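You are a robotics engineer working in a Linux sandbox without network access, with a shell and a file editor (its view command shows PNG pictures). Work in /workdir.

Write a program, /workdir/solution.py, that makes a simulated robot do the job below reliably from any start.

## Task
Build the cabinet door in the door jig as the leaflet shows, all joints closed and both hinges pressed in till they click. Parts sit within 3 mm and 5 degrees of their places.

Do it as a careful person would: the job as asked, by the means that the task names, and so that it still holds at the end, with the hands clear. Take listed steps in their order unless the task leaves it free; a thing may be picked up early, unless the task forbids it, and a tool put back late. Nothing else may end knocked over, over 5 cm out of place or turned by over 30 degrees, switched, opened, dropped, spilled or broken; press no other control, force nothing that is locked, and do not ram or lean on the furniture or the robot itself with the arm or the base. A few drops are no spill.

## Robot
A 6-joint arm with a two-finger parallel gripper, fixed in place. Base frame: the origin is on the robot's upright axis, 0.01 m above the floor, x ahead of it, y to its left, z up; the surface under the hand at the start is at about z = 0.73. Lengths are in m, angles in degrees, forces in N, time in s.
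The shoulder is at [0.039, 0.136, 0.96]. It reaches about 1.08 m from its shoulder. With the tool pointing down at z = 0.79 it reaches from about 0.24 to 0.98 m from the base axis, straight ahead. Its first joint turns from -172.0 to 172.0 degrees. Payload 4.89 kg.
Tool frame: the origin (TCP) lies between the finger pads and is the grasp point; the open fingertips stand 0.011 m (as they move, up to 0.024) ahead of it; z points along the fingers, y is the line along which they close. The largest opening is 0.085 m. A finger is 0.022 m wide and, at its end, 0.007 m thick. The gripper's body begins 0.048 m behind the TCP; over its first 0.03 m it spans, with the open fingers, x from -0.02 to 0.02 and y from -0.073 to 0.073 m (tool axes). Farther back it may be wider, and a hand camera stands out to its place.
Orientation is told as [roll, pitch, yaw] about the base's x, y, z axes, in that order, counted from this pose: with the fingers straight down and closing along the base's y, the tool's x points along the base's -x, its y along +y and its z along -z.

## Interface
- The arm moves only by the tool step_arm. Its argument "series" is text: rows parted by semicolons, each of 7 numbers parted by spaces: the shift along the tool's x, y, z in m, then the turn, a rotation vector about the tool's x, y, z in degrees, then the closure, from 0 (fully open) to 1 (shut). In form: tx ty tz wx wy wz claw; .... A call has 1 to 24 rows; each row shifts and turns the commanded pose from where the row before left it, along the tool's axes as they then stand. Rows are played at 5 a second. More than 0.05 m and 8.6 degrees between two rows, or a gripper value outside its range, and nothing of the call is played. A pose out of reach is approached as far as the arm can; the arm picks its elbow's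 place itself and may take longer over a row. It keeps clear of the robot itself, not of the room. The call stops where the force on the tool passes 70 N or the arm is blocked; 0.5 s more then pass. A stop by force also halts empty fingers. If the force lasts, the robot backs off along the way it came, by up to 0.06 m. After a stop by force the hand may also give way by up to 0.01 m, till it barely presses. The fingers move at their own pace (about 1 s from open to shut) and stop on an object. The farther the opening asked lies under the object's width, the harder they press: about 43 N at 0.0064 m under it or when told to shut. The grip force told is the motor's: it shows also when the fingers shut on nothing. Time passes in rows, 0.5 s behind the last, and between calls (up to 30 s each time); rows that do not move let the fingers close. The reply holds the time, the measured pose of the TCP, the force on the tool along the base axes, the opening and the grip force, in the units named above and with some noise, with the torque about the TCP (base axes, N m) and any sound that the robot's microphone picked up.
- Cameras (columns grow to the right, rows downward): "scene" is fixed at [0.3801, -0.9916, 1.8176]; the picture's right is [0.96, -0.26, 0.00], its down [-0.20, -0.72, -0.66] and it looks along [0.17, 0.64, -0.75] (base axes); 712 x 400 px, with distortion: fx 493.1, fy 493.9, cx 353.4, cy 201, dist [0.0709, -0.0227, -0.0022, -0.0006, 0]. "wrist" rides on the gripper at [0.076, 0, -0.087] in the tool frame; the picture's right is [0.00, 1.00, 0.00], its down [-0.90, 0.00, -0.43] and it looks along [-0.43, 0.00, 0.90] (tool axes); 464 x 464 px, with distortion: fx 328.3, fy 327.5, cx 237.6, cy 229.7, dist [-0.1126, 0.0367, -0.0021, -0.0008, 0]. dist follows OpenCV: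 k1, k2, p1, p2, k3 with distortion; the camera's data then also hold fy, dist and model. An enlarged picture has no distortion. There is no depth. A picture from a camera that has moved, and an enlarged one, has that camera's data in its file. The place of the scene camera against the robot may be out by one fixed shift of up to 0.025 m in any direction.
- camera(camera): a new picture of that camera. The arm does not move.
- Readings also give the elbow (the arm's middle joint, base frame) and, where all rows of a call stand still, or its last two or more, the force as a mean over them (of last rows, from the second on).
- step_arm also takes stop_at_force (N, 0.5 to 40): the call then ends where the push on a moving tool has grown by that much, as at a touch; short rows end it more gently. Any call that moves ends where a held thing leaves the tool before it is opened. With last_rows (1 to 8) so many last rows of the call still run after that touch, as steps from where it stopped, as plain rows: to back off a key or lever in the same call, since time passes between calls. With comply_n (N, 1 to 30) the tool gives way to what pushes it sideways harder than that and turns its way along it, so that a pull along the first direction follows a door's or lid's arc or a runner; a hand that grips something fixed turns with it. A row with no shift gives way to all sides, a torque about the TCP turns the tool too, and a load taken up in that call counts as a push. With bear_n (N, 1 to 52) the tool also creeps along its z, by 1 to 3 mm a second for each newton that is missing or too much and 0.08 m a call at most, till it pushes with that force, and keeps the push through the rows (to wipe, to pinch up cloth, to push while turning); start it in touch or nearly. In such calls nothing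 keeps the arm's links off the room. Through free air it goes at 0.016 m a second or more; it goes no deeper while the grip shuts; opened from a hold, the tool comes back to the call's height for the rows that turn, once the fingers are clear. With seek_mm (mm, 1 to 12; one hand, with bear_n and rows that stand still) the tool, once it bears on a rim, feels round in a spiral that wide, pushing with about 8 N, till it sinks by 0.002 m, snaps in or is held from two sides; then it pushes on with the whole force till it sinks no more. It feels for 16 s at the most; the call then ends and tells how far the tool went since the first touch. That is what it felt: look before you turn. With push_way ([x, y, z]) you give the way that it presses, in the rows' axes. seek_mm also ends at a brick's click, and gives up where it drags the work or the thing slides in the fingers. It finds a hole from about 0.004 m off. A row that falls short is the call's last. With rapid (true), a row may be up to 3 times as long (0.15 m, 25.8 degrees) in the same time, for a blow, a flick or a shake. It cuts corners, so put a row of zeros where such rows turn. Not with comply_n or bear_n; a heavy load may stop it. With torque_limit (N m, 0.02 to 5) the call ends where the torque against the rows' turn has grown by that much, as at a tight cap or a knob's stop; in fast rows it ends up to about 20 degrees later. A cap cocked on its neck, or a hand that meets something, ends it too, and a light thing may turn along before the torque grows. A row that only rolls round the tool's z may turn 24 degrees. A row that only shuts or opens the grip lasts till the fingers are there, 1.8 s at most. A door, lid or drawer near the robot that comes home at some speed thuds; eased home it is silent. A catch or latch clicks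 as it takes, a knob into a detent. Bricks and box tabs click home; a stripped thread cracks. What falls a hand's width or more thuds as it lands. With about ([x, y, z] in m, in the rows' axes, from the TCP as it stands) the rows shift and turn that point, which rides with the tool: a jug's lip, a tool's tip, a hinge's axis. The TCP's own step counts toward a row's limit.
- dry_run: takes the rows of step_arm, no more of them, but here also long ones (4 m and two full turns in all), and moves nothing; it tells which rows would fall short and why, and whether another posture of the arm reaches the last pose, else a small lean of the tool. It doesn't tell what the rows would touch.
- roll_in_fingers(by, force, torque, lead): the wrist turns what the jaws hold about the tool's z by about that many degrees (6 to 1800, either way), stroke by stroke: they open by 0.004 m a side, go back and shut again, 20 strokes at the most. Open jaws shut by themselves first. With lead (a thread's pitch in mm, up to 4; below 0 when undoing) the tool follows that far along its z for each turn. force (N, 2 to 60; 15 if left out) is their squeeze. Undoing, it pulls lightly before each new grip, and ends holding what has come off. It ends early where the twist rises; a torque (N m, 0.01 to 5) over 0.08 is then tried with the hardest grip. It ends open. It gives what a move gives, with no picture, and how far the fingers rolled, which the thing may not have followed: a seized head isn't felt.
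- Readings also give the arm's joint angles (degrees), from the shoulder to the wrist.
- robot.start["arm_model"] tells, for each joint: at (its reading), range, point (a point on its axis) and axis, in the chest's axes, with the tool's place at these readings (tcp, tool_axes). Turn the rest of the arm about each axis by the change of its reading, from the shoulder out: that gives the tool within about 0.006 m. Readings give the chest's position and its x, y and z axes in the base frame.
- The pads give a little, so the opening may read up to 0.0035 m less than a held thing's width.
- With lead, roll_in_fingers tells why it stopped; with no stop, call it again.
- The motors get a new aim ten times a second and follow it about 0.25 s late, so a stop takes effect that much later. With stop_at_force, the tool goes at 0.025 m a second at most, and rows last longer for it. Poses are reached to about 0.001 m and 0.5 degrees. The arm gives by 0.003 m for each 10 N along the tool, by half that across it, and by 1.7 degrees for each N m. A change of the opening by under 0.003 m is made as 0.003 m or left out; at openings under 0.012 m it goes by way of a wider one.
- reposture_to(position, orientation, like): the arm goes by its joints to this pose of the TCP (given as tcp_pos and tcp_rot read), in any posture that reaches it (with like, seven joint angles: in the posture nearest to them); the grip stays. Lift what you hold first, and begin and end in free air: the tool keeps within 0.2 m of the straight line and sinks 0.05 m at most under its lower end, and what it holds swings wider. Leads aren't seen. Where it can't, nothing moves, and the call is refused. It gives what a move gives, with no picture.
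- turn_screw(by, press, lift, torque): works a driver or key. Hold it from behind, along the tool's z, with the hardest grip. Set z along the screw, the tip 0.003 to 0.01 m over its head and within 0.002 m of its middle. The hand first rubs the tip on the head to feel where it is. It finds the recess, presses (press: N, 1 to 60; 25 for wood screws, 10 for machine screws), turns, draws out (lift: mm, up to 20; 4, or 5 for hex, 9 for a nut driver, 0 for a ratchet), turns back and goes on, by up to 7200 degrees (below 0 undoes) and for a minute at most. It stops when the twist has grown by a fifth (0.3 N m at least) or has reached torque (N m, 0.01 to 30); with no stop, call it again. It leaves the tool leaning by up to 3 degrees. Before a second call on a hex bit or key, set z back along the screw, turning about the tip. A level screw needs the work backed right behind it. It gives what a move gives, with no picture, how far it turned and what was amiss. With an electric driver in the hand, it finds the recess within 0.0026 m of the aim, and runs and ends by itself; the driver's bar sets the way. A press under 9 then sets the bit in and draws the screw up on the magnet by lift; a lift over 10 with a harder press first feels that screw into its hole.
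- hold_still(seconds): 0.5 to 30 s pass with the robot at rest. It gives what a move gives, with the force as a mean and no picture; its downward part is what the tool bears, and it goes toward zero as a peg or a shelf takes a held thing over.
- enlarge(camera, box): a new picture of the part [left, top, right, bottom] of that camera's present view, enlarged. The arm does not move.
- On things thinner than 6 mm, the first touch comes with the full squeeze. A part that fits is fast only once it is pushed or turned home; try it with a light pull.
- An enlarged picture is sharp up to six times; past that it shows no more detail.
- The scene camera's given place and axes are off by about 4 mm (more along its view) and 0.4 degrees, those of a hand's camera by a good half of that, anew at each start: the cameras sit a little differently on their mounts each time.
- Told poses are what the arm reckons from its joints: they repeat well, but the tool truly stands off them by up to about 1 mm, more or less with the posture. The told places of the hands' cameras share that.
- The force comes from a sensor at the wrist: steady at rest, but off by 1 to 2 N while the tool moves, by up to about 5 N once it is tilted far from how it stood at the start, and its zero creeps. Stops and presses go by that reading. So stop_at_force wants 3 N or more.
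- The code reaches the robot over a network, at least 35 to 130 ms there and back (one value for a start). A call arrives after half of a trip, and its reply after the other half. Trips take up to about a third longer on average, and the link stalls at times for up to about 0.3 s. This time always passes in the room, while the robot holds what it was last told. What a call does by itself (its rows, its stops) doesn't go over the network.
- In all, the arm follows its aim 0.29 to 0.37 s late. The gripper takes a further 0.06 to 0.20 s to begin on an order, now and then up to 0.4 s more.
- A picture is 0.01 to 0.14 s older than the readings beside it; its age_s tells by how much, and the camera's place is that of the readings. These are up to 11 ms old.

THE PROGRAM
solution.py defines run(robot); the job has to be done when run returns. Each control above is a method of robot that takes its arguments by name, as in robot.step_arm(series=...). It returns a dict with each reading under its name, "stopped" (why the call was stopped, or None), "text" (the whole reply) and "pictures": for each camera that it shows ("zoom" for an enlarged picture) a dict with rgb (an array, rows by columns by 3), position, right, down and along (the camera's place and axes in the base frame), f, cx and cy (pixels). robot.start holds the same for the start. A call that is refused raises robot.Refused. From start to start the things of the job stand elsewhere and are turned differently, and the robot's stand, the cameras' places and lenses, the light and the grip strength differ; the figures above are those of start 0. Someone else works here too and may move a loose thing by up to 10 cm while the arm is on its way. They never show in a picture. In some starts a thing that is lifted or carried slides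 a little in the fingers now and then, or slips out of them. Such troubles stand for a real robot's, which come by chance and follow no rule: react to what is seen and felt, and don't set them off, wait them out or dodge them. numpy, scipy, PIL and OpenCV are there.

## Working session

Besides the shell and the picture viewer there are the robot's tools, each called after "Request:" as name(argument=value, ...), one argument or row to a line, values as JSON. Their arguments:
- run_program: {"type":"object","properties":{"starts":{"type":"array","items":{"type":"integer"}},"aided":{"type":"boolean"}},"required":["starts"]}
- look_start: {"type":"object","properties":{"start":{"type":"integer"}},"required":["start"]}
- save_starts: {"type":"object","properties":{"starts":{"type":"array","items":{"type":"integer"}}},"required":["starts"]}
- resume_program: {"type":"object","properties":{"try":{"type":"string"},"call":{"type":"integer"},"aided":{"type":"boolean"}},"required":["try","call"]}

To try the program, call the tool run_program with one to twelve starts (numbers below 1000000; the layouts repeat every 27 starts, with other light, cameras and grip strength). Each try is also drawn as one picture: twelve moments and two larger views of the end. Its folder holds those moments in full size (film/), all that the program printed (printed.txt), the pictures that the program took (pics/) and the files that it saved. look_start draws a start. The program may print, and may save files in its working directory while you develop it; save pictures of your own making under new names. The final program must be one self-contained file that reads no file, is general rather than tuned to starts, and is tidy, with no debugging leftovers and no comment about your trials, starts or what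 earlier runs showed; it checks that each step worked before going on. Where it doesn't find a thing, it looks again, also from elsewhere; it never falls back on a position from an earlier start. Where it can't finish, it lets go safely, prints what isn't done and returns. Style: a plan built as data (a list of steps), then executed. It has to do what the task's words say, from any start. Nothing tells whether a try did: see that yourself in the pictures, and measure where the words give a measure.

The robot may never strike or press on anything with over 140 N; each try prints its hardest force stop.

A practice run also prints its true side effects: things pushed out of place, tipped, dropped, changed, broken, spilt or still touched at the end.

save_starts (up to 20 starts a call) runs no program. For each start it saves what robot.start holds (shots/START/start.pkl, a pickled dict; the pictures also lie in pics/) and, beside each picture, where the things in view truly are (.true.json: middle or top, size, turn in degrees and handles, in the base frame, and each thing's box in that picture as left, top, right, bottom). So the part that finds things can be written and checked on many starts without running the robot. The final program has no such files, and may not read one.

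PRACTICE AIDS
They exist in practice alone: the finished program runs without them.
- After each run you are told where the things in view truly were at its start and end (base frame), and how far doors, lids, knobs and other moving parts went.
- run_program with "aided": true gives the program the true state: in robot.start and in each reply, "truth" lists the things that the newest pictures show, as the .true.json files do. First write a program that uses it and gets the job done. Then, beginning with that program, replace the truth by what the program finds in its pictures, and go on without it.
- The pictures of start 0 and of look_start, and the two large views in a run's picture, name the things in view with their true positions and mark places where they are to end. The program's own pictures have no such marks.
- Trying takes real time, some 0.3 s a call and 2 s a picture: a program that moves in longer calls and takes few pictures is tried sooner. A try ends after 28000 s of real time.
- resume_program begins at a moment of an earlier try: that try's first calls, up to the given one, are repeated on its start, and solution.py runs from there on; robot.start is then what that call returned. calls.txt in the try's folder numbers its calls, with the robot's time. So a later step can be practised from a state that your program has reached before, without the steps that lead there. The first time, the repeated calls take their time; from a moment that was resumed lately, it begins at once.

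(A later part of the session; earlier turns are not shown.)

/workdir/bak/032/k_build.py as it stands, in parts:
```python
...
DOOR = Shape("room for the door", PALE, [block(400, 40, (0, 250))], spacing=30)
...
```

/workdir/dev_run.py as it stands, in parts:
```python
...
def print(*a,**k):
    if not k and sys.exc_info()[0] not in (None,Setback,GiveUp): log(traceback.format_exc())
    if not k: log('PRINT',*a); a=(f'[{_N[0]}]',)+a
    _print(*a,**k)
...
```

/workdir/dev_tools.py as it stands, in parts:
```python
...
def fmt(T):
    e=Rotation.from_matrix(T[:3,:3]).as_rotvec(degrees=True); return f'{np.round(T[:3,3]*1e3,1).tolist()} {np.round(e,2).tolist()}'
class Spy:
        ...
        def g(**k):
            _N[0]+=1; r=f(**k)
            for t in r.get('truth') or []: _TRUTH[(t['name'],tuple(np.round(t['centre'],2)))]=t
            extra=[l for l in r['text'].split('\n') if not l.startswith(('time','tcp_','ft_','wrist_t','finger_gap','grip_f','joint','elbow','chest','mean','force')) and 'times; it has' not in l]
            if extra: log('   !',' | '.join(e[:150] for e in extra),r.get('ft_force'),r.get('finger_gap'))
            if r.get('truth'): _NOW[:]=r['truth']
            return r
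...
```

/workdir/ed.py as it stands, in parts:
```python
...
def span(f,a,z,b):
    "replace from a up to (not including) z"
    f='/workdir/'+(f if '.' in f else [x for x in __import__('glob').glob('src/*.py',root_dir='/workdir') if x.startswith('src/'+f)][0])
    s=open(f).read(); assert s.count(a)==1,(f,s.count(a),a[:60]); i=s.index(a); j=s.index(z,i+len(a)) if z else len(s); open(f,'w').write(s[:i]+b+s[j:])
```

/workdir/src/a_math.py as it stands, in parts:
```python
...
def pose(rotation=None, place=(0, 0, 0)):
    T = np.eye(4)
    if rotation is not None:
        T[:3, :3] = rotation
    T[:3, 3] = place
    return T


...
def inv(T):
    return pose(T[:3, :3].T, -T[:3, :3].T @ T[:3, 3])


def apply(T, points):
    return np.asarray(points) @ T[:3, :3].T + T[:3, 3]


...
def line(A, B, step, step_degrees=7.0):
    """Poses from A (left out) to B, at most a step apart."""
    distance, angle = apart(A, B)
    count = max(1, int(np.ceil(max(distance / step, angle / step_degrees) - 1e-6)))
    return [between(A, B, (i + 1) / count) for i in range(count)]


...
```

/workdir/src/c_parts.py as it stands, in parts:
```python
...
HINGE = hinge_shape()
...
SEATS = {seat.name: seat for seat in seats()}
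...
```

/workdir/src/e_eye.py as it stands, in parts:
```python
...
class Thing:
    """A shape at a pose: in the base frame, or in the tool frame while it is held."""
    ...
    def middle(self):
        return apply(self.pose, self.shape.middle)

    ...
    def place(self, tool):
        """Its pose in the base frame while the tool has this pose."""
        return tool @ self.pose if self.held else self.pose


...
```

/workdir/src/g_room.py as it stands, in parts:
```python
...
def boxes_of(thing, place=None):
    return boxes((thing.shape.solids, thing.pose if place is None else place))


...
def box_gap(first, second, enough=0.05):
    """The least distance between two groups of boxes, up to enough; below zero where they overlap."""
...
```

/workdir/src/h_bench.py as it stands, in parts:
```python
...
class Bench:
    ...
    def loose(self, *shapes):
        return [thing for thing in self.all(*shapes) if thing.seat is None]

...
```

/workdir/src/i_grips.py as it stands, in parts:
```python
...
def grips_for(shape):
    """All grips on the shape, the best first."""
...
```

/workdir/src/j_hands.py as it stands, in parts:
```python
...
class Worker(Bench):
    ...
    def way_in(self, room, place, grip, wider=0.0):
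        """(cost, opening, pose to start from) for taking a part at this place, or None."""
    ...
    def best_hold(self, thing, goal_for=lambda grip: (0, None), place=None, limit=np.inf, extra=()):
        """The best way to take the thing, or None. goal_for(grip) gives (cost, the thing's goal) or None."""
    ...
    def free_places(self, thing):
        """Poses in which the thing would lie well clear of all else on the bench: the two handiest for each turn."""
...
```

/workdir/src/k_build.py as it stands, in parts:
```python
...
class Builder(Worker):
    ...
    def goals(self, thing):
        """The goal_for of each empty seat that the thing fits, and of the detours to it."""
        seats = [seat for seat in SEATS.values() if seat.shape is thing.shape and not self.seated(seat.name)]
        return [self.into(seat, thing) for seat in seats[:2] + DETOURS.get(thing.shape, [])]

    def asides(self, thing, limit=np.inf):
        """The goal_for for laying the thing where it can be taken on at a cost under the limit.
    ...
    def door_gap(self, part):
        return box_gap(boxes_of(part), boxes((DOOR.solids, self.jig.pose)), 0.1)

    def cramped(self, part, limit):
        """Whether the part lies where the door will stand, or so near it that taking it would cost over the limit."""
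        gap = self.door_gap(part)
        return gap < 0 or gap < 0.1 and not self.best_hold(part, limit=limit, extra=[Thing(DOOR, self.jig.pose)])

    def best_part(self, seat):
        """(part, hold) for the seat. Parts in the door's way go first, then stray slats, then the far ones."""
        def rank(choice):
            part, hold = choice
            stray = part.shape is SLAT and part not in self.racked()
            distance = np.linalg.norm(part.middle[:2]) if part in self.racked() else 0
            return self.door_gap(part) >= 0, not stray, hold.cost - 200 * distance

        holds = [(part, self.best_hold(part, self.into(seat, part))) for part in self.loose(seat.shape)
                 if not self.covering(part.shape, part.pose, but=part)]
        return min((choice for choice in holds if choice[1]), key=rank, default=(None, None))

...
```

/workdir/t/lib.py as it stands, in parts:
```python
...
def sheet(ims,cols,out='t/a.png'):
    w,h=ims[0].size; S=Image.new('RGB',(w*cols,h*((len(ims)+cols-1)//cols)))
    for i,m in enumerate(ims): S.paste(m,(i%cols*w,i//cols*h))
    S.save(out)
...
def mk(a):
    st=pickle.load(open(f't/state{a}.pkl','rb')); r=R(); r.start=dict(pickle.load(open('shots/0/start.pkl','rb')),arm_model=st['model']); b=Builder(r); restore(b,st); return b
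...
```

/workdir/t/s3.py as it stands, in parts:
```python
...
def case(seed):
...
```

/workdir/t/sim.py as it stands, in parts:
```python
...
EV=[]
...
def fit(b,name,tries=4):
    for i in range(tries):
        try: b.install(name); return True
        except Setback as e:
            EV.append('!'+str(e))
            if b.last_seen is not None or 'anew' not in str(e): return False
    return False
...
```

```bash
cd /workdir && cat src/d_arm.py; cat dev_run.py dev_drop.py; cat /tmp/mc1.txt /tmp/mc2.txt | grep -c OK; grep -h FAIL /tmp/mc1.txt /tmp/mc2.txt | cut -c1-170
```

```text
# ---------------------------------------------------------------- the arm

OPEN = 0.0851
CAMERA = shift(0.0754, 0.0003, -0.0862) @ turn(Y, -25.5) @ turn(Z, 90)


def finger_reach(gap):
    """How far the fingertips stand ahead of the TCP at this opening."""
    return min(0.0243, np.sqrt(0.0571 ** 2 - (gap / 2 - 0.005) ** 2) - 0.032)


@functools.lru_cache(maxsize=None)
def hand_solids(gap_mm):
    """The hand in the tool frame: two pads, then the rest of the fingers, the body and the camera."""
    half, tip = gap_mm / 2, finger_reach(gap_mm * MM) / MM
    finger = [(22, (half, half + 7.5), (tip - 37.5, tip)),
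              (15, (half + 7, half + 13.5), (tip - 41, tip - 6)),
              (28, (half + 1, half + 18), (tip - 58, tip - 38)),
              (28, (half + 15, half + 32), (tip - 62, tip - 44)),
              (39, (half * 0.5, half * 0.55 + 51), (tip - 80, tip - 56))]
    solids = [block(x, np.sort(np.multiply(y, side)), z) for x, y, z in finger for side in (1, -1)]
    return solids + [block(39, 130 + gap_mm * 0.2, (-95, -48)), block(75, 75, (-196, -99)),
                     block((-53, -30), 36, (-123, -83)), block((38, 72), 10, (-127, -102)),
                     block((66, 98), 25, (-115, -82))]


class Kinematics:
    """Joint angles (degrees) against tool poses, elbow up and wrist not flipped."""

    def __init__(self, start):
        model = start["arm_model"]
        point, axis = np.array(model["point"]), np.array(model["axis"])
        sideways = axis[1]

        def length(a, b):
            return np.linalg.norm(np.cross(point[b] - point[a], sideways))

        self.shoulder = point[0] + start["chest position"]
        self.upper, self.fore = length(1, 3), length(3, 4)
        self.wrist = (point[5] - point[6]) @ axis[5]
        self.offset = (point[6] - point[0]) @ sideways
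        self.hand = (model["tcp"] - point[5]) @ axis[6]
        self.low, self.high = np.delete(np.array(model["range"]), 2, 0).T + [[4], [-4]]
        self.low[2], self.high[2] = 14, 150
        self.low[3] = 15
        self.low[5], self.high[5] = self.low[5] - 2, self.high[5] + 2
        self.low[4], self.high[4] = 22, 158

    def angles(self, T, slack=0):
        """The joint angles for a tool pose, or None where it is out of easy reach."""
        w = T[:3, 3] - self.hand * T[:3, 2] - self.shoulder
        span = np.hypot(w[0], w[1])
        if span < 0.22:
            return None
        base = heading(w) - np.degrees(np.arcsin(self.offset / span))
        M = turn(Z, -base)[:3, :3] @ T[:3, :3] * [-1, 1, -1]
        lean, swing, roll = np.arctan2(M[0, 2], M[2, 2]), -np.arcsin(np.clip(M[1, 2], -1, 1)), np.arctan2(M[1, 0], M[1, 1])
        out = np.sqrt(span ** 2 - self.offset ** 2) - self.wrist * np.cos(lean)
        up = w[2] + self.wrist * np.sin(lean)
        cosine = (out ** 2 + up ** 2 - self.upper ** 2 - self.fore ** 2) / (2 * self.upper * self.fore)
        if abs(cosine) > 1:
            return None
        elbow = np.arccos(cosine)
        lift = np.arctan2(out, up) - np.arctan2(self.fore * np.sin(elbow), self.upper + self.fore * cosine)
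        q = np.r_[base, np.degrees([lift, elbow, lift + elbow - lean, np.pi / 2 - swing, -roll])]
        return q if np.all(q >= self.low - slack) and np.all(q <= self.high + slack) else None

    def frames(self, q):
        """The frames of the shoulder, the elbow, the first and the last wrist joint, and the tool."""
        shoulder = moved(turn(Z, q[0]) @ turn(Y, q[1]), self.shoulder)
        elbow = shoulder @ shift(z=self.upper) @ turn(Y, q[2])
        first = elbow @ shift(z=self.fore) @ turn(Y, -q[3])
        last = first @ shift(self.wrist, self.offset) @ turn(X, 90 - q[4])
        return shoulder, elbow, first, last, last @ shift(z=-self.hand) @ tool_down(-q[5])

    def tool(self, q):
        return self.frames(q)[-1]

    def balls(self, q):
        """Middles and radii of balls that cover the arm's links."""
        _, elbow, first, last, _ = self.frames(q)
        middles = [apply(elbow, [(0, y, 0) for y in (0, 0.07, 0.14)]),
                   apply(elbow, [(0, 0.007, z) for z in np.linspace(0.06, self.fore, 8)]),
                   apply(first, [(0, -0.015, 0), (0, 0.07, 0), (-0.015, self.offset, 0), (0.05, self.offset, 0)]),
                   apply(last, [(0, 0, 0.015), (0, 0, -0.04)])]
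        return np.vstack(middles), np.r_[[0.07] * 3, [0.052] * 14]


class Arm:
    """Plays tool poses as rows and keeps track of the commanded pose."""

    def __init__(self, robot):
        self.robot = robot
        self.kinematics = Kinematics(robot.start)
        self.reading = robot.start
        self.aim = self.at
        self.opening = self.gap
        self.heard = ""

    @property
    def at(self):
        rotation = Rotation.from_euler("xyz", self.reading["tcp_rot"], degrees=True).as_matrix()
        return pose(rotation * [-1, 1, -1], self.reading["tcp_pos"])

    @property
    def gap(self):
        return self.reading["finger_gap"]

    @property
    def force(self):
        return np.array(self.reading["ft_force"])

    @property
    def torque(self):
        return np.array(self.reading["wrist_torque"])

    @property
    def angles(self):
        return np.delete(self.reading["joint angles"], 2)

    def play(self, poses, rest=0, **options):
        """Go through the poses, one a row, then rest for some rows. True if nothing stopped the arm."""
        poses = list(poses) + [poses[-1]] * rest
        closure = np.clip(1 - self.opening / OPEN, 0, 1)
        for first in range(0, len(poses), 24):
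            rows, way = [], [self.aim]
            for T in poses[first:first + 24]:
                step = untwist(inv(way[-1]) @ T)
                move, spin = step[:3].round(4), np.degrees(step[3:]).round(1)
                rows.append(" ".join(f"{v:.4f}" for v in (*move, *spin, closure)))
                way.append(way[-1] @ twist(np.r_[move, np.radians(spin)]))
            self.reading = self.robot.step_arm(series="; ".join(rows), **options)
            self.heard += self.reading["text"]
            self.aim = way[-1]
            halted = bool(self.reading["stopped"]) or "out of reach" in self.reading["text"]
            if halted:
                self.aim = self._nearest(way)
            distance, angle = apart(self.aim, self.at)
            slack = np.linalg.norm(self.force) / 10 + (0 if rest > 1 and first + 24 >= len(poses) else 0.5)
            if distance > (0.9 + 4 * slack) * MM or angle > 0.6 + 1.5 * slack:
                self.aim = self.at
            if halted:
                return False
        return True

    def _nearest(self, way):
        here = self.at
        fine = [way[0]] + [T for a, b in zip(way, way[1:]) for T in line(a, b, 0.3 * MM, 0.2)]
        return min(fine, key=lambda T: np.dot(apart(T, here), (1, MM)))

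    def go(self, T, step=0.04, rest=0, **options):
        return self.play(line(self.aim, T, step), rest, **options)

    def feed(self, way, legs, force):
        """Go along a way by legs of (length, step) in mm. False if the push grew by the force before the end."""
        counts = [(length, round(length / step)) for length, step in legs]
        gone = np.cumsum([length / count for length, count in counts for _ in range(count)])
        return self.play([moved(self.aim, way * length * MM) for length in gone], stop_at_force=force)

    def wait(self, rows=2):
        self.play([self.aim] * rows)

    def set_opening(self, gap):
        self.opening = gap
        self.wait(2)

    def settle(self, T, points, way, tolerance):
        """Bring these points of the tool frame where pose T puts them, most exactly across a way.

        The arm drops very small changes of its aim, so each try comes in from a step aside on all axes.
        """
        correction = np.zeros(6)
        for attempt in range(7):
            aim = T @ twist(correction)
            aside = moved(pose(turn(np.ones(3), 1.2)[:3, :3] @ aim[:3, :3], aim[:3, 3]), np.array([-2.5, 2.5, 3]) * MM)
            self.play(line(self.aim, aside, 0.02) + [aside, aim], rest=3)
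            miss = np.linalg.norm((apply(self.at, points) - apply(T, points)) * (1 - 0.7 * np.abs(way)), axis=1).max()
            if miss < tolerance * (1 + attempt / 5):
                return
            correction += 0.5 * untwist(inv(self.at) @ T)


import os,sys
def _wrap(cls,name,show):
    f=getattr(cls,name)
    def g(s,*a,**k):
        t0=time.process_time(); r=f(s,*a,**k); log(' ',name,show(s,r,*a),'cpu %.0f'%(time.process_time()-t0)); return r
    setattr(cls,name,g)
_wrap(Builder,'next_move',lambda s,r,seat:f'{r[0].shape.name} {r[1] and (fmt(r[1].tool),r[1].gap,r[1].vector.round(3))}' if not isinstance(r[1],Hold) else f'{r[0].shape.name} seat={r[2] and (r[2] is seat or fmt(r[2].pose))} cost {r[1].cost:.1f} grip {fmt(r[1].grip.tool)} open {r[1].opening*1e3:.0f} rock {apart(r[1].rock,np.eye(4))[1]:.0f}')
_wrap(Builder,'refresh',lambda s,r,t:f'{t.shape.name} {fmt(t.pose)} {verr(t)}')
_wrap(Builder,'take',lambda s,r,t,h:f'gap {s.arm.gap*1e3:.1f}/{h.grip.width*1e3:.1f}')
_wrap(Builder,'line_up',lambda s,r,seat,n:f'goal {fmt(inv(s.jig.pose@seat.pose)@r)} at {fmt(inv(s.jig.pose@seat.pose)@s.held.place(s.arm.at))}')
_wrap(Builder,'lower',lambda s,r,seat,n:f'{r} {door(s,s.held)} {dforce(s)}')
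_wrap(Builder,'press',lambda s,r,seat,n:f'{r} {door(s,s.held)} {dforce(s)}')
_wrap(Builder,'inspect',lambda s,r,t:f'{t.seat and t.seat.name} {r} {truth(s,{"slat":"door slat"}.get(t.shape.name,t.shape.name))}')
_JS=[]
for _n in ('joint_support','topmost'):
    def _g(s,*a,_f=getattr(Eye,_n)): _JS.append(_f(s,*a)); return _JS[-1]
    setattr(Eye,_n,_g)
_sj=Builder.sight_joined
def sj(s,t,seat,side):
    _JS.clear(); r=_sj(s,t,seat,side); log('  joined',seat.name,r[0],'home %.2f else %.2f'%(_JS[0],max(_JS[2:]))); return r
Builder.sight_joined=sj
_gt=Eye.groove_true
def gt(s,t,*a):
    r=_gt(s,t,*a); log('  groove',t.shape.name,'%.2f'%r); return r
Eye.groove_true=gt
_wrap(Builder,'find_missing',lambda s,r,v:f'{r} {[(t.shape.name,verr(t)) for t in s.things[-1:]]}')
_wrap(Builder,'touch_down',lambda s,r,*v:f'tip {(s.arm.at[2,3]-finger_reach(s.arm.gap)-s.level)*1e3:.1f} F {s.arm.force}')
_wrap(Builder,'put_down',lambda s,r,p:fmt(p))
_wrap(Builder,'survey',lambda s,r:f'{versus(s)} {fmt(s.eye.mount)} {s.level:.4f} {fmt(s.jig.pose)} side {fmt(inv(camera_pose(s.robot.start["pictures"]["scene"]))@s.side_camera)}')
_wrap(Arm,'feed',lambda s,r,*a:f'{r} {fmt(s.at)} F {s.force} T {s.torque}')
_print=print
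def print(*a,**k):
    if not k and sys.exc_info()[0] not in (None,Setback,GiveUp): log(traceback.format_exc())
    if not k: log('PRINT',*a); a=(f'[{_N[0]}]',)+a
    _print(*a,**k)
_carry=carry_out
_rec=Builder.recover
def rec(s):
    check(s,'recover'); _rec(s); pickle.dump(state(s),open(f'rec{_N[0]}.pkl','wb'))
Builder.recover=rec
def carry_out(b,step,tries):
    if step.action is Builder.__mro__[2].survey or step.title.startswith('find'):
        if b.things: return True
        step=step._replace(action=Builder.survey)
    elif step.arguments and b.seated(step.arguments[0]) and _RES: return True
    else: check(b,step.title)
    if _RES:
        _RES[0]-=1
        if _RES[0]<0: return True
    log('STEP',step.title,'t=%.0f'%b.arm.reading['time'])
    try: return _carry(b,step,tries)
    finally:
        if step.title.startswith('find'): pickle.dump(dict(views=_VIEWS,start=b.robot.start,truth=_TRUTH,state=state(b)),open('survey.pkl','wb'))
        _VIEWS.clear()
_run=run; _RES=[]
def run(robot):
    global Builder
    if 'arm_model' in robot.start and robot.start['time']<0.01: b=Builder(Spy(robot))
    else:
        L=[l.split() for l in open('/workdir/resume.txt') if l.strip()]
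        p,n=min(L,key=lambda l:np.linalg.norm(pickle.load(open('/workdir/runs/'+l[0],'rb'))['aim'][:3,3]-robot.start['tcp_pos']))
        b=resumed(robot,p); _RES.append(int(n))
        if b.last_seen is not None: b.recover()
    B=Builder; init=B.__init__
    B.__init__=lambda s,r:setattr(s,'__dict__',b.__dict__)
    try: _run(robot)
    except Exception: log(traceback.format_exc()); print('ERR',traceback.format_exc()[-300:])
    if b.jig: check(b,'end')
# injects drops at random points of carries
_DICE=np.random.default_rng(); _DROPS={}
_P={'plain stile':.2,'hinge stile':.6,'slat':.25,'end rail':.15,'center rail':.15,'cup hinge':.5}
_travel=Bench.travel; _play=Arm.play
def travel(s,goal):
    t=s.held
    if t and _DICE.random()<_P[t.shape.name]/(1+3*_DROPS.get(t.shape.name,0)*(t.shape is not SLAT))**2:
        def play(a,poses,**k):
            Arm.play=_play; n=int(_DICE.integers(1,max(2,min(len(poses)-2,16))))
            a.play(poses[:n]); a.opening=min(OPEN,a.gap+0.012); log('DROP',t.shape.name,door(s,t),'row',n,'of',len(poses)); a.play(poses[n:n+2],rest=1)
            if abs(a.at[2,2])<0.8: a.play([a.aim@shift(z=-0.03)])
            a.wait(2); a.set_opening(0); _DROPS[t.shape.name]=_DROPS.get(t.shape.name,0)+1; return False
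        Arm.play=play
    try: return _travel(s,goal)
    finally: Arm.play=_play
Bench.travel=travel
86
4 FAIL LEFT 12 slat 1 [132.0, 74.0] 0.92 24s ss 0 ss 0 !the slat cannot be gripped as it lies
5 FAIL LEFT 11 cup hinge 3 [-353.0, -59.0] 0.76 31s ch 4 !the cup hinge cannot be gripped as it lies
6 FAIL LEFT 7 slat 1 [50.0, 105.0] 0.97 33s ss 0 ss 1 ss 0 ss 0 ss 0 ss 0 ss 1 ss 0 ss 0 !the slat cannot be gripped as it lies
9 FAIL LEFT 7 end rail 1 [113.0, -84.0] 0.80 18s er 2 !there is no free way for the arm
10 FAIL LEFT 13 end rail 1 [-221.0, 121.0] 0.99 14s er 3 !there is no free way for the arm
11 FAIL LEFT 2 slat 1 [224.0, 76.0] 0.96 17s ss 1 ss 0 ss 0 !the slat cannot be gripped as it lies
13 FAIL LEFT 15 cup hinge 4 [-256.0, -118.0] 0.69 39s ch 2 !the cup hinge cannot be gripped as it lies
25 FAIL LEFT 8 plain stile 1 [31.0, 132.0] 1.00 6s !the plain stile cannot be gripped as it lies
28 FAIL LEFT 11 cup hinge 3 [-12.0, -100.0] 0.63 32s !the cup hinge cannot be gripped as it lies
31 FAIL LEFT 9 plain stile 2 [-1.0, -103.0] 0.62 9s ch 2 aside ps 8 !there is no free way for the arm
41 FAIL LEFT 11 cup hinge 4 [-382.0, -83.0] 0.75 32s ch 4 !the cup hinge cannot be gripped as it lies
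46 FAIL LEFT 8 plain stile 2 [60.0, -74.0] 0.80 4s !the plain stile cannot be gripped as it lies
47 FAIL LEFT 1 cup hinge 3 [-236.0, 89.0] 0.85 43s ch 1 !the cup hinge cannot be gripped as it lies
50 FAIL LEFT 13 cup hinge 3 [-528.0, 56.0] 1.04 36s ch 4 !the cup hinge cannot be gripped as it lies
101 FAIL LEFT 5 slat 1 [65.0, 125.0] 0.97 50s ss 1 ss 0 ss 0 ss 0 ss 1 ss 0 ss 0 !the slat cannot be gripped as it lies
106 FAIL LEFT 9 plain stile 2 [-44.0, -89.0] 0.63 9s ch 2 aside ps 8 !there is no free way for the arm
118 FAIL LEFT 6 cup hinge 4 [-417.0, -226.0] 0.59 37s !the cup hinge cannot be gripped as it lies
119 FAIL LEFT 7 hinge stile 3 [-11.0, -102.0] 0.75 4s hs 8 !there is no free way for the arm
120 FAIL LEFT 5 plain stile 2 [69.0, -123.0] 0.73 8s er 0 aside !the plain stile cannot be gripped as it lies
124 FAIL LEFT 14 cup hinge 3 [-164.0, -89.0] 0.74 41s ch 1 !the cup hinge cannot be gripped as it lies
125 FAIL LEFT 7 slat 1 [217.0, 71.0] 0.98 19s ss 1 ss 0 ss 0 !the slat cannot be gripped as it lies
137 FAIL LEFT 8 end rail 1 [-430.0, -156.0] 0.80 7s er 2 !there is no free way for the arm
141 FAIL LEFT 6 cup hinge 3 [-408.0, -233.0] 0.58 33s !the cup hinge cannot be gripped as it lies
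142 FAIL LEFT 0 plain stile 1 [20.0, -82.0] 0.69 3s !the plain stile cannot be gripped as it lies
146 FAIL LEFT 14 slat 1 [149.0, 149.0] 1.04 27s ss 0 ss 2 ss 0 ss 0 ss 0 ss 1 ss 0 ss 0 !the slat cannot be gripped as it lies
147 FAIL LEFT 0 cup hinge 4 [-225.0, -76.0] 0.68 32s ch 0 !the cup hinge cannot be gripped as it lies
158 FAIL LEFT 7 cup hinge 4 [-304.0, -188.0] 0.69 30s ch 4 !the cup hinge cannot be gripped as it lies
```

```bash
cd /workdir && cat t/s1.py; (timeout 560 python3 t/s1.py 0 1 2 3 4 5 6 7 8 > /tmp/n1.txt 2>&1 &) ; timeout 560 python3 t/s1.py 9 10 11 12 13 14 15 16 > /tmp/n2.txt 2>&1; sleep 5; cut -c1-260 /tmp/n1.txt /tmp/n2.txt
```

```text
exec(open('/workdir/t/sim.py').read())
for a in map(int,sys.argv[1:]):
    b=mk(a); b.arm.opening=OPEN; HI.clear(); EV.clear(); t0=time.time()
    for name in list(SEATS)[1:]:
        if name=='hinge stile':
            for r in ('left rail','center rail','right rail'):
                for c in (X,Y):
                    try: b.true_up(b.seated(r),c)
                    except Setback as e: EV.append(f'!TRUE {r} {c}')
        d=b.rack_drawn
        if not fit(b,name): EV.append('FAIL '+name); break
        if d!=b.rack_drawn: EV.append('rack %.0f'%(b.rack_drawn*100))
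    try: b.true_up(b.seated('hinge stile'),Y)
    except Exception as e: EV.append(f'!TRUE {e}')
    print(a,'%.0fs'%(time.time()-t0),' '.join(EV),'\n   ',{k[:7]:np.max(v,0).tolist() for k,v in HI.items()},flush=True)
0 35s ps 0 cr 5 er 0 er 6 ss 1 ss 0 ss 0 ss 0 ss 1 ss 0 ss 0 ss 0 hs 0 ch 0 ch 2 
    {'plain s': [14, 7, -14, 0], 'center ': [23, 46, -7, 2], 'end rai': [25, 29, -3, 1], 'slat': [34, 36, -3, 2], 'hinge s': [35, 19, -7, 1], 'cup hin': [28, 32, -4, 1]}
1 66s er 0 aside ps 0 cr 9 aside cr 0 er 0 ch 4 aside er 2 ss 1 ss 0 ss 0 ss 0 ss 1 ss 0 ss 0 ss 0 hs 0 ch 1 ch 2 
    {'end rai': [23, 26, -4, 1], 'plain s': [14, 7, -14, 0], 'center ': [23, 32, -4, 1], 'cup hin': [38, 49, -4, 1], 'slat': [34, 36, -4, 2], 'hinge s': [28, 19, -3, 1]}
2 42s ps 0 er 2 aside cr 2 er 0 er 0 ss 0 ss 1 rack 8 ss 0 ss 0 ss 0 ss 0 rack 0 ss 1 ss 0 ss 0 ss 0 hs 0 ch 1 ch 2 
    {'plain s': [13, 32, -4, 1], 'end rai': [25, 44, -5, 3], 'center ': [23, 41, -9, 1], 'slat': [34, 20, -5, 1], 'hinge s': [28, 19, -3, 1], 'cup hin': [38, 24, -6, 1]}
3 36s er 0 aside ps 0 cr 0 er 0 er 0 ss 0 ss 1 rack 7 ss 0 ss 0 ss 0 rack 0 ss 0 ss 1 ss 0 ss 0 ss 0 hs 0 ch 1 ch 2 
    {'end rai': [25, 27, -4, 1], 'plain s': [14, 8, -10, 0], 'center ': [23, 43, -11, 1], 'slat': [42, 36, -3, 2], 'hinge s': [28, 19, -3, 1], 'cup hin': [38, 27, -3, 1]}
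4 44s er 0 aside er 0 aside ps 0 cr 0 er 0 er 0 ss 0 ss 3 rack 12 ss 0 ss 0 ss 0 ss 0 ss 1 rack 0 ss 0 ss 0 ss 0 hs 0 ch 1 ch 0 
    {'end rai': [23, 31, -5, 2], 'plain s': [13, 33, -4, 1], 'center ': [23, 24, -14, 1], 'slat': [33, 40, -4, 2], 'hinge s': [33, 38, -3, 2], 'cup hin': [28, 51, -4, 2]}
5 36s er 0 aside ps 0 cr 1 er 0 er 0 ss 0 ss 1 rack 3 ss 0 ss 0 rack 0 ss 0 ss 0 ss 1 ss 0 ss 0 ss 0 hs 0 ch 1 ch 2 
    {'end rai': [23, 33, -3, 2], 'plain s': [15, 7, -15, 0], 'center ': [23, 27, -12, 1], 'slat': [34, 37, -3, 2], 'hinge s': [35, 19, -5, 1], 'cup hin': [28, 48, -4, 2]}
6 26s er 0 aside ps 0 cr 0 er 0 er 2 ss 0 ss 1 rack 9 ss 0 ss 0 ss 0 ss 0 rack 0 ss 1 ss 0 ss 0 ss 0 hs 0 ch 0 ch 1 
    {'end rai': [23, 31, -8, 2], 'plain s': [13, 32, -3, 1], 'center ': [25, 29, -8, 1], 'slat': [34, 20, -3, 1], 'hinge s': [35, 19, -4, 1], 'cup hin': [28, 22, -4, 1]}
Traceback (most recent call last):
  File "/workdir/t/s1.py", line 11, in <module>
    if not fit(b,name): EV.append('FAIL '+name); break
           ~~~^^^^^^^^
  File "<string>", line 39, in fit
  File "solution.py", line 2144, in install
    return at_home > max(least, merits[best] - lead), best.pose if merits[best] > least else None
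            ^^^^^^^^^^^^^^^^
  File "solution.py", line 2003, in fetch
    def line_up(self, seat, nudge):
                ^^^^^^^^^^^^^^^^^^^
  File "<string>", line 9, in _refresh
  File "solution.py", line 1264, in stands_for
    if self.arm.gap < OPEN - 2 * MM:
                                  ^^
  File "solution.py", line 1264, in <lambda>
    if self.arm.gap < OPEN - 2 * MM:
    
  File "solution.py", line 1263, in cost
    self.travel(stands.pop(int(np.argmin(turns))))
    
TypeError: unsupported operand type(s) for -: 'float' and 'NoneType'
9 39s ch 2 aside ps 0 cr 0 er 0 er 0 ss 1 ss 0 ss 0 ss 0 ss 1 ss 0 ss 0 ss 0 hs 0 ch 1 ch 2 
    {'cup hin': [28, 66, -6, 4], 'plain s': [9, 5, -14, 0], 'center ': [18, 35, -2, 1], 'end rai': [31, 29, -3, 1], 'slat': [34, 38, -3, 2], 'hinge s': [28, 19, -3, 1]}
10 38s cr 0 aside er 6 aside ps 0 cr 0 er 1 er 0 ss 1 ss 0 ss 0 ss 0 ss 1 ss 0 ss 0 ss 0 hs 0 ch 2 ch 2 
    {'center ': [23, 64, -4, 3], 'end rai': [25, 33, -7, 1], 'plain s': [9, 5, -17, 0], 'slat': [34, 20, -3, 1], 'hinge s': [35, 19, -7, 1], 'cup hin': [28, 46, -8, 2]}
11 45s er 0 aside cr 0 aside er 2 aside ps 0 cr 0 er 0 er 0 ss 1 ss 0 ss 0 ss 0 ss 1 ss 0 ss 0 ss 0 hs 0 ch 4 ch 2 
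    {'end rai': [25, 21, -6, 1], 'center ': [23, 35, -11, 1], 'plain s': [16, 32, -11, 1], 'slat': [34, 32, -4, 2], 'hinge s': [28, 19, -4, 1], 'cup hin': [28, 29, -4, 1]}
12 75s er 6 aside ps 0 cr 0 er 0 er 3 ss 0 ss 1 rack 10 ss 0 ss 0 ss 0 ss 0 rack 0 ss 1 ss 0 ss 0 ss 0 hs 0 ch 0 drag34 drag30 ch 1 
    {'end rai': [33, 35, -7, 2], 'plain s': [14, 7, -11, 0], 'center ': [25, 34, -11, 1], 'slat': [34, 36, -2, 2], 'hinge s': [35, 35, -3, 2], 'cup hin': [38, 58, -4, 2]}
13 60s er 0 aside er 6 aside ps 0 cr 4 er 0 er 0 aside er 0 ss 0 ss 3 rack 5 ss 0 ss 2 rack 0 ss 0 ss 0 ss 1 ss 0 ss 0 ss 0 hs 0 ch 4 ch 3 aside ch 0 
    {'end rai': [23, 25, -3, 1], 'plain s': [13, 35, -4, 1], 'center ': [23, 36, -9, 1], 'slat': [34, 45, -3, 2], 'hinge s': [28, 19, -4, 1], 'cup hin': [23, 30, -2, 1]}
14 29s er 0 aside ps 0 cr 0 er 0 er 0 ss 0 ss 3 rack 13 ss 0 ss 0 ss 0 ss 0 ss 1 rack 0 ss 0 ss 0 ss 0 hs 0 ch 0 ch 1 
    {'end rai': [23, 25, -3, 1], 'plain s': [13, 33, -13, 1], 'center ': [18, 29, -10, 1], 'slat': [34, 41, -4, 2], 'hinge s': [35, 19, -3, 1], 'cup hin': [28, 20, -3, 1]}
15 36s er 1 aside ps 0 cr 0 er 0 er 0 aside er 0 ss 1 ss 0 ss 0 ss 0 ss 1 ss 0 ss 0 ss 0 hs 0 ch 2 ch 2 
    {'end rai': [25, 35, -6, 2], 'plain s': [13, 36, -5, 1], 'center ': [25, 32, -14, 1], 'slat': [34, 21, -3, 1], 'hinge s': [28, 18, -4, 1], 'cup hin': [28, 50, -2, 2]}
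16 45s cr 0 aside ch 4 aside ps 0 cr 0 er 0 er 1 ss 0 ss 1 rack 2 ss 0 ss 0 rack 0 ss 0 ss 0 ss 1 ss 0 ss 0 ss 0 hs 0 ch 4 !the cup hinge cannot be gripped as it lies FAIL right hinge 
    {'center ': [23, 61, -5, 3], 'cup hin': [23, 48, -8, 1], 'plain s': [13, 32, -4, 1], 'end rai': [23, 29, -4, 2], 'slat': [34, 19, -5, 1], 'hinge s': [28, 18, -6, 1]}
```

```bash
cd /workdir && cat t/lib.py | cut -c1-220; cat > /tmp/d1.py <<'E'
exec(open('/workdir/t/sim.py').read())
for a in (12,16,13,11):
    b=mk(a)
    for t in b.loose(HINGE):
        print(a,fmt(inv(b.jig.pose)@t.pose),'up',t.pose[2,:3].round(2),'r %.2f'%np.linalg.norm(t.middle[:2]),'z',round((t.middle[2]-b.level)*1e3),'gap',round(b.door_gap(t)*1e3),b.cramped(t,3),b.cramped(t,6),(h:=b.best_hold(t)) and h.cost,
              [(o.shape.name,round(g*1e3)) for o in b.things if o is not t and (g:=box_gap(boxes_of(t),boxes_of(o)))<0.03])
E
python3 /tmp/d1.py
```

```text
import pickle,glob,sys,time,os
os.chdir('/workdir')
exec(compile(''.join(open(f).read() for f in sorted(glob.glob('src/*.py'))),'solution.py','exec'))
exec(open('dev_tools.py').read().replace("open('log.txt','w',buffering=1)","sys.stdout"))
np.set_printoptions(precision=3,suppress=True,linewidth=170)
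class R: pass
def mkview(v,tint=None):
    T=v['told']; pic=dict(rgb=v['rgb'],f=v['f'],cx=v['centre'][0]+.5,cy=v['centre'][1]+.5,right=T[:3,0],down=T[:3,1],along=T[:3,2],position=T[:3,3])
    w=SideView(pic,v['stand'],v['gap'],T,v['tool'],v['balls']) if 'balls' in v else HandView(pic,v['stand'],v['gap']); w.call=v['call']
    if tint is not None: w.develop(tint)
    return w
def load(path):
    d=pickle.load(open(path,'rb')); r=R(); r.start=d['start']
    V=[mkview(v) for v in d['views']]
    b=Bench(r); b.tint=np.median(np.vstack([v.rgb[v.clear][::7] for v in V[4:8]]),0)
    for v in V: v.develop(b.tint)
    _TRUTH.clear()
    _TRUTH.update(d['truth'] if 'truth' in d else {(t['name'],tuple(t['centre'])):t for v in d['views'] for t in v['truth']})
    _TRUTH.update({(t['name'],tuple(t['centre'])):t for t in d['start'].get('truth',[])})
    return b,V,d
def err(t):
    n={'slat':'door slat','leaflet':'door leaflet','row of slats':'slat block'}.get(t.shape.name,t.shape.name); c=[x for x in _TRUTH.values() if x['name']==n]
    return min([np.linalg.norm(t.middle-x['centre']) for x in c],default=0)*1e3
def sheet(ims,cols,out='t/a.png'):
    w,h=ims[0].size; S=Image.new('RGB',(w*cols,h*((len(ims)+cols-1)//cols)))
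    for i,m in enumerate(ims): S.paste(m,(i%cols*w,i//cols*h))
    S.save(out)
import json
def picview(run,n,gap,tint,stand=0):
    calls=[int(l.split()[0]) for l in open(f'runs/{run}/calls.txt') if 'enlarge' in l]
    fs=sorted(glob.glob(f'runs/{run}/pics/*_zoom.png'),key=lambda f:int(os.path.basename(f).split('_')[0]))
    f=dict(zip(calls[::-1],fs[::-1]))[n]
    j=json.load(open(f[:-3]+'json')); j['rgb']=np.array(Image.open(f).convert('RGB'))
    v=HandView(j,stand,gap); v.develop(tint); v.call=n; return v
def offline(path):
    st=pickle.load(open('runs/'+path,'rb')); st=st.get('state',st); r=R()
    r.start=dict(pickle.load(open('shots/0/start.pkl','rb')),arm_model=st['model']); b=Builder(r); restore(b,st); return b
Eye.fit=_fit

import re
def unfmt(s):
    a,b=re.findall(r'\[([^\]]*)\]',s)[:2]
    return pose(Rotation.from_rotvec(eval(b),degrees=True).as_matrix(),np.array(eval(a))/1e3)
def ck_before(run,n): return run+'/ck%d.pkl'%max(c for c in [int(re.findall(r'ck(\d+)',f)[0]) for f in glob.glob(f'runs/{run}/ck*.pkl')] if c<=n)
def looks_before(run,n,stands,tint,gap=0.0851):
    L=[(int(l.split()[0]),'enlarge' in l) for l in open(f'runs/{run}/calls.txt') if l[0].isdigit()]; L=[x for x in L if x[0]<=n]; out=[]; k=0; prev=False
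    for c,e in L[::-1]:
        if e and not prev: k+=1
        if k>stands: break
        if e: out.append(picview(run,c,gap,tint,k))
        prev=e
    return out[::-1]
def picfile(run,n):
    calls=[int(l.split()[0]) for l in open(f'runs/{run}/calls.txt') if 'enlarge' in l]
    fs=sorted(glob.glob(f'runs/{run}/pics/*_zoom.png'),key=lambda f:int(os.path.basename(f).split('_')[0]))
    f=dict(zip(calls[::-1],fs[::-1]))[n]
    j=json.load(open(f[:-3]+'json')); j['rgb']=np.array(Image.open(f).convert('RGB')); return j
def door_views_before(run,n,b,gap=0.0851):
    L=[(int(l.split()[0]),'enlarge' in l) for l in open(f'runs/{run}/calls.txt') if l[0].isdigit()]; L=[x for x in L if x[0]<=n]
    while not L[-1][1]: L.pop()
    cs=[]
    while L[-1][1]: cs.insert(0,L.pop()[0])
    V=[]
    for c in cs:
        j=picfile(run,c)
        if j['rgb'].shape[0]==j['rgb'].shape[1]: v=HandView(j,0,gap); v.develop(b.tint)
        else:
            tool=V[0].tool; q=b.arm.kinematics.angles(tool,20); v=SideView(j,SIDE_STAND,gap,b.side_camera,tool,b.arm.kinematics.balls(q)); v.develop(b.side_tint)
        v.call=c; V.append(v)
    return V
def inspections(run):
    "(call, seat name, outcome) of the first inspection in each step"
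    out=[]; step=None
    for l in open(f'runs/{run}/log.txt'):
        m=re.match(r'\[(\d+) \d+s\] +(.*)',l)
        if not m: continue
        n,t=int(m[1]),m[2]
        if t.startswith('STEP fit the'): step=re.match(r'STEP fit the (.*) t=',t)[1]
        elif step and (t.startswith('inspect') or 'set in anew' in t or 'is not in its seat' in t): out.append((n,step,t[-40:].strip()))
    return out
def mk(a):
    st=pickle.load(open(f't/state{a}.pkl','rb')); r=R(); r.start=dict(pickle.load(open('shots/0/start.pkl','rb')),arm_model=st['model']); b=Builder(r); restore(b,st); return b
def build_to(b,n):
    for name in list(SEATS)[1:n+1]:
        s=SEATS[name]; t=max(b.loose(s.shape),key=lambda t:np.linalg.norm(t.middle[:2])); t.seat=s; t.pose=b.jig.pose@s.pose
12 [-538.1, -8.6, 3.0] [16.9, 1.82, -5.15] up [-0.04  0.29  0.96] r 0.85 z 8 gap 100 False False 0.5 [('center rail', 9)]
12 [-334.9, 150.9, -2.7] [-80.66, -48.56, 48.54] up [-0.   -1.   -0.01] r 0.96 z 35 gap 100 False False 0.0 [('rail block', 8), ('end rail', 0)]
16 [-300.2, 128.7, 4.8] [-0.14, 25.73, 175.69] up [-0.01  0.29  0.96] r 0.96 z 10 gap 100 False False 2.5 []
16 [-225.6, 81.4, 4.1] [14.99, 9.35, 64.58] up [0.   0.29 0.96] r 0.86 z 9 gap 26 True True 2.5 [('door jig', 1), ('rail block', 7)]
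13 [-526.4, 5.8, 6.9] [7.79, -19.14, -125.49] up [0.02 0.29 0.96] r 1.02 z 12 gap 100 False False 3.0 []
13 [-508.3, -114.0, 5.4] [7.82, 20.17, 147.06] up [0.03 0.28 0.96] r 0.89 z 11 gap 100 False False 1.1896547701391107 []
11 [-312.8, -205.8, 3.4] [10.67, -16.31, -111.87] up [0.   0.28 0.96] r 0.63 z 9 gap 100 False False 0.0 []
11 [-514.7, -139.5, 5.3] [8.43, 21.87, 132.82] up [-0.01  0.32  0.95] r 0.78 z 10 gap 100 False False 0.0 []
```

```bash
cd /workdir && cat > /tmp/d1.py <<'E'
exec(open('/workdir/t/sim.py').read())
for a in (16,12):
    b=mk(a); EV.clear()
    for name in list(SEATS)[1:-1]: fit(b,name)
    print(EV[-3:])
    for t in b.loose(HINGE):
        print(a,fmt(inv(b.jig.pose)@t.pose),'base',fmt(t.pose),'r %.2f'%np.linalg.norm(t.middle[:2]),'gap',round(b.door_gap(t)*1e3),(h:=b.best_hold(t)) and (h.cost,fmt(h.grip.tool)),
              [(o.shape.name,round(g*1e3)) for o in b.things if o is not t and (g:=box_gap(boxes_of(t),boxes_of(o)))<0.03])
        room=b.room([t]); G=[g for g in grips_for(HINGE) if b.way_in(room,t.pose,g)]
        print(len(G),[fmt(g.tool) for g in G[:6]]); print('free',len(b.free_places(t)))
        for gf in b.goals(t)+list(b.asides(t)): print(sum(bool(gf(g)) for g in grips_for(HINGE)),sum(bool(gf(g)) for g in G))
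E
python3 /tmp/d1.py
```

```text
['ss 0', 'hs 0', 'ch 4']
16 [-300.2, 128.7, 4.8] [-0.14, 25.73, 175.69] base [890.9, 296.4, 747.6] [12.93, 13.08, 86.9] r 0.96 gap 100 None []
0 []
free 72
89 0
138 0
168 0
168 0
['ss 0', 'hs 0', 'ch 0']
12 [-334.9, 150.9, -2.7] [-80.66, -48.56, 48.54] base [936.3, 202.7, 742.3] [-88.72, 20.24, -19.76] r 0.96 gap 100 None [('rail block', 8)]
0 []
free 72
77 0
138 0
168 0
168 0
```

```bash
cd /workdir && cat > /tmp/e.py <<'E'
from ed import *
span('k','    def cramped(self','    def best_part(self','''    def cramped(self, part, limit):
        """Whether the part lies where the door will stand, or where taking it past the door will cost over the limit."""
        def cost(*extra):
            hold = self.best_hold(part, extra=extra)
            return hold.cost if hold else np.inf

        gap = self.door_gap(part)
        return gap < 0 or (later := cost(Thing(DOOR, self.jig.pose))) >= limit and (gap < 0.1 or later > cost())

''')
E
PYTHONPATH=. python3 /tmp/e.py; cat ed.py; grep -n "def best_part" -B3 src/k_build.py
cat > t/top.py <<'E'
from PIL import ImageDraw
def top(b,mark=None,S=420,title=''):
    im=Image.new('RGB',(int(1.5*S),int(.85*S)),'white'); d=ImageDraw.Draw(im)
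    px=lambda P:[(float((0.7-p[1])*S),float((1.2-p[0])*S)) for p in P]
    for r in (0.98,): d.line(px([(r*np.cos(a),r*np.sin(a)) for a in np.linspace(-1,1,50)]),fill='pink')
    for t in sorted(b.things,key=lambda t:t.middle[2]):
        for so in t.shape.solids:
            P=apply(t.place(b.arm.at),so.corners)[:,:2]; P=P[ConvexHull(P).vertices]
            d.polygon(px(P),fill='red' if t is mark else ['wheat','gold','green','grey'][t.shape.colour],outline='black' if t is not mark else 'red')
    d.text((5,5),title,fill='black'); return im
E
grep -n "self.colour\|self.name" src/b_shapes.py | head -3
cat > /tmp/d2.py <<'E'
import sys; A=list(map(int,sys.argv[1:])); sys.argv=sys.argv[:1]
exec(open('/workdir/t/s3.py').read()); exec(open('/workdir/t/top.py').read())
ims=[]
for s in A:
    b,t,seat,a,k=case(s); ims.append(top(b,t,title=f'{s} {seat.name} {k}'))
sheet(ims,3)
E
python3 /tmp/d2.py 4 6 11 101 125 146 25 46 120 142 9 31
```

```text
def sub(f,a,b,n=1):
    f='/workdir/'+(f if '.' in f else [x for x in __import__('glob').glob('src/*.py',root_dir='/workdir') if x.startswith('src/'+f)][0])
    s=open(f).read(); assert s.count(a)>=1 and (n==0 or s.count(a)==n),(f,s.count(a),a[:60]); open(f,'w').write(s.replace(a,b))
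def span(f,a,z,b):
    "replace from a up to (not including) z"
    f='/workdir/'+(f if '.' in f else [x for x in __import__('glob').glob('src/*.py',root_dir='/workdir') if x.startswith('src/'+f)][0])
    s=open(f).read(); assert s.count(a)==1,(f,s.count(a),a[:60]); i=s.index(a); j=s.index(z,i+len(a)) if z else len(s); open(f,'w').write(s[:i]+b+s[j:])
90-        gap = self.door_gap(part)
91-        return gap < 0 or (later := cost(Thing(DOOR, self.jig.pose))) >= limit and (gap < 0.1 or later > cost())
92-
93:    def best_part(self, seat):
56:        self.name, self.colour, self.solids = name, colour, solids
```

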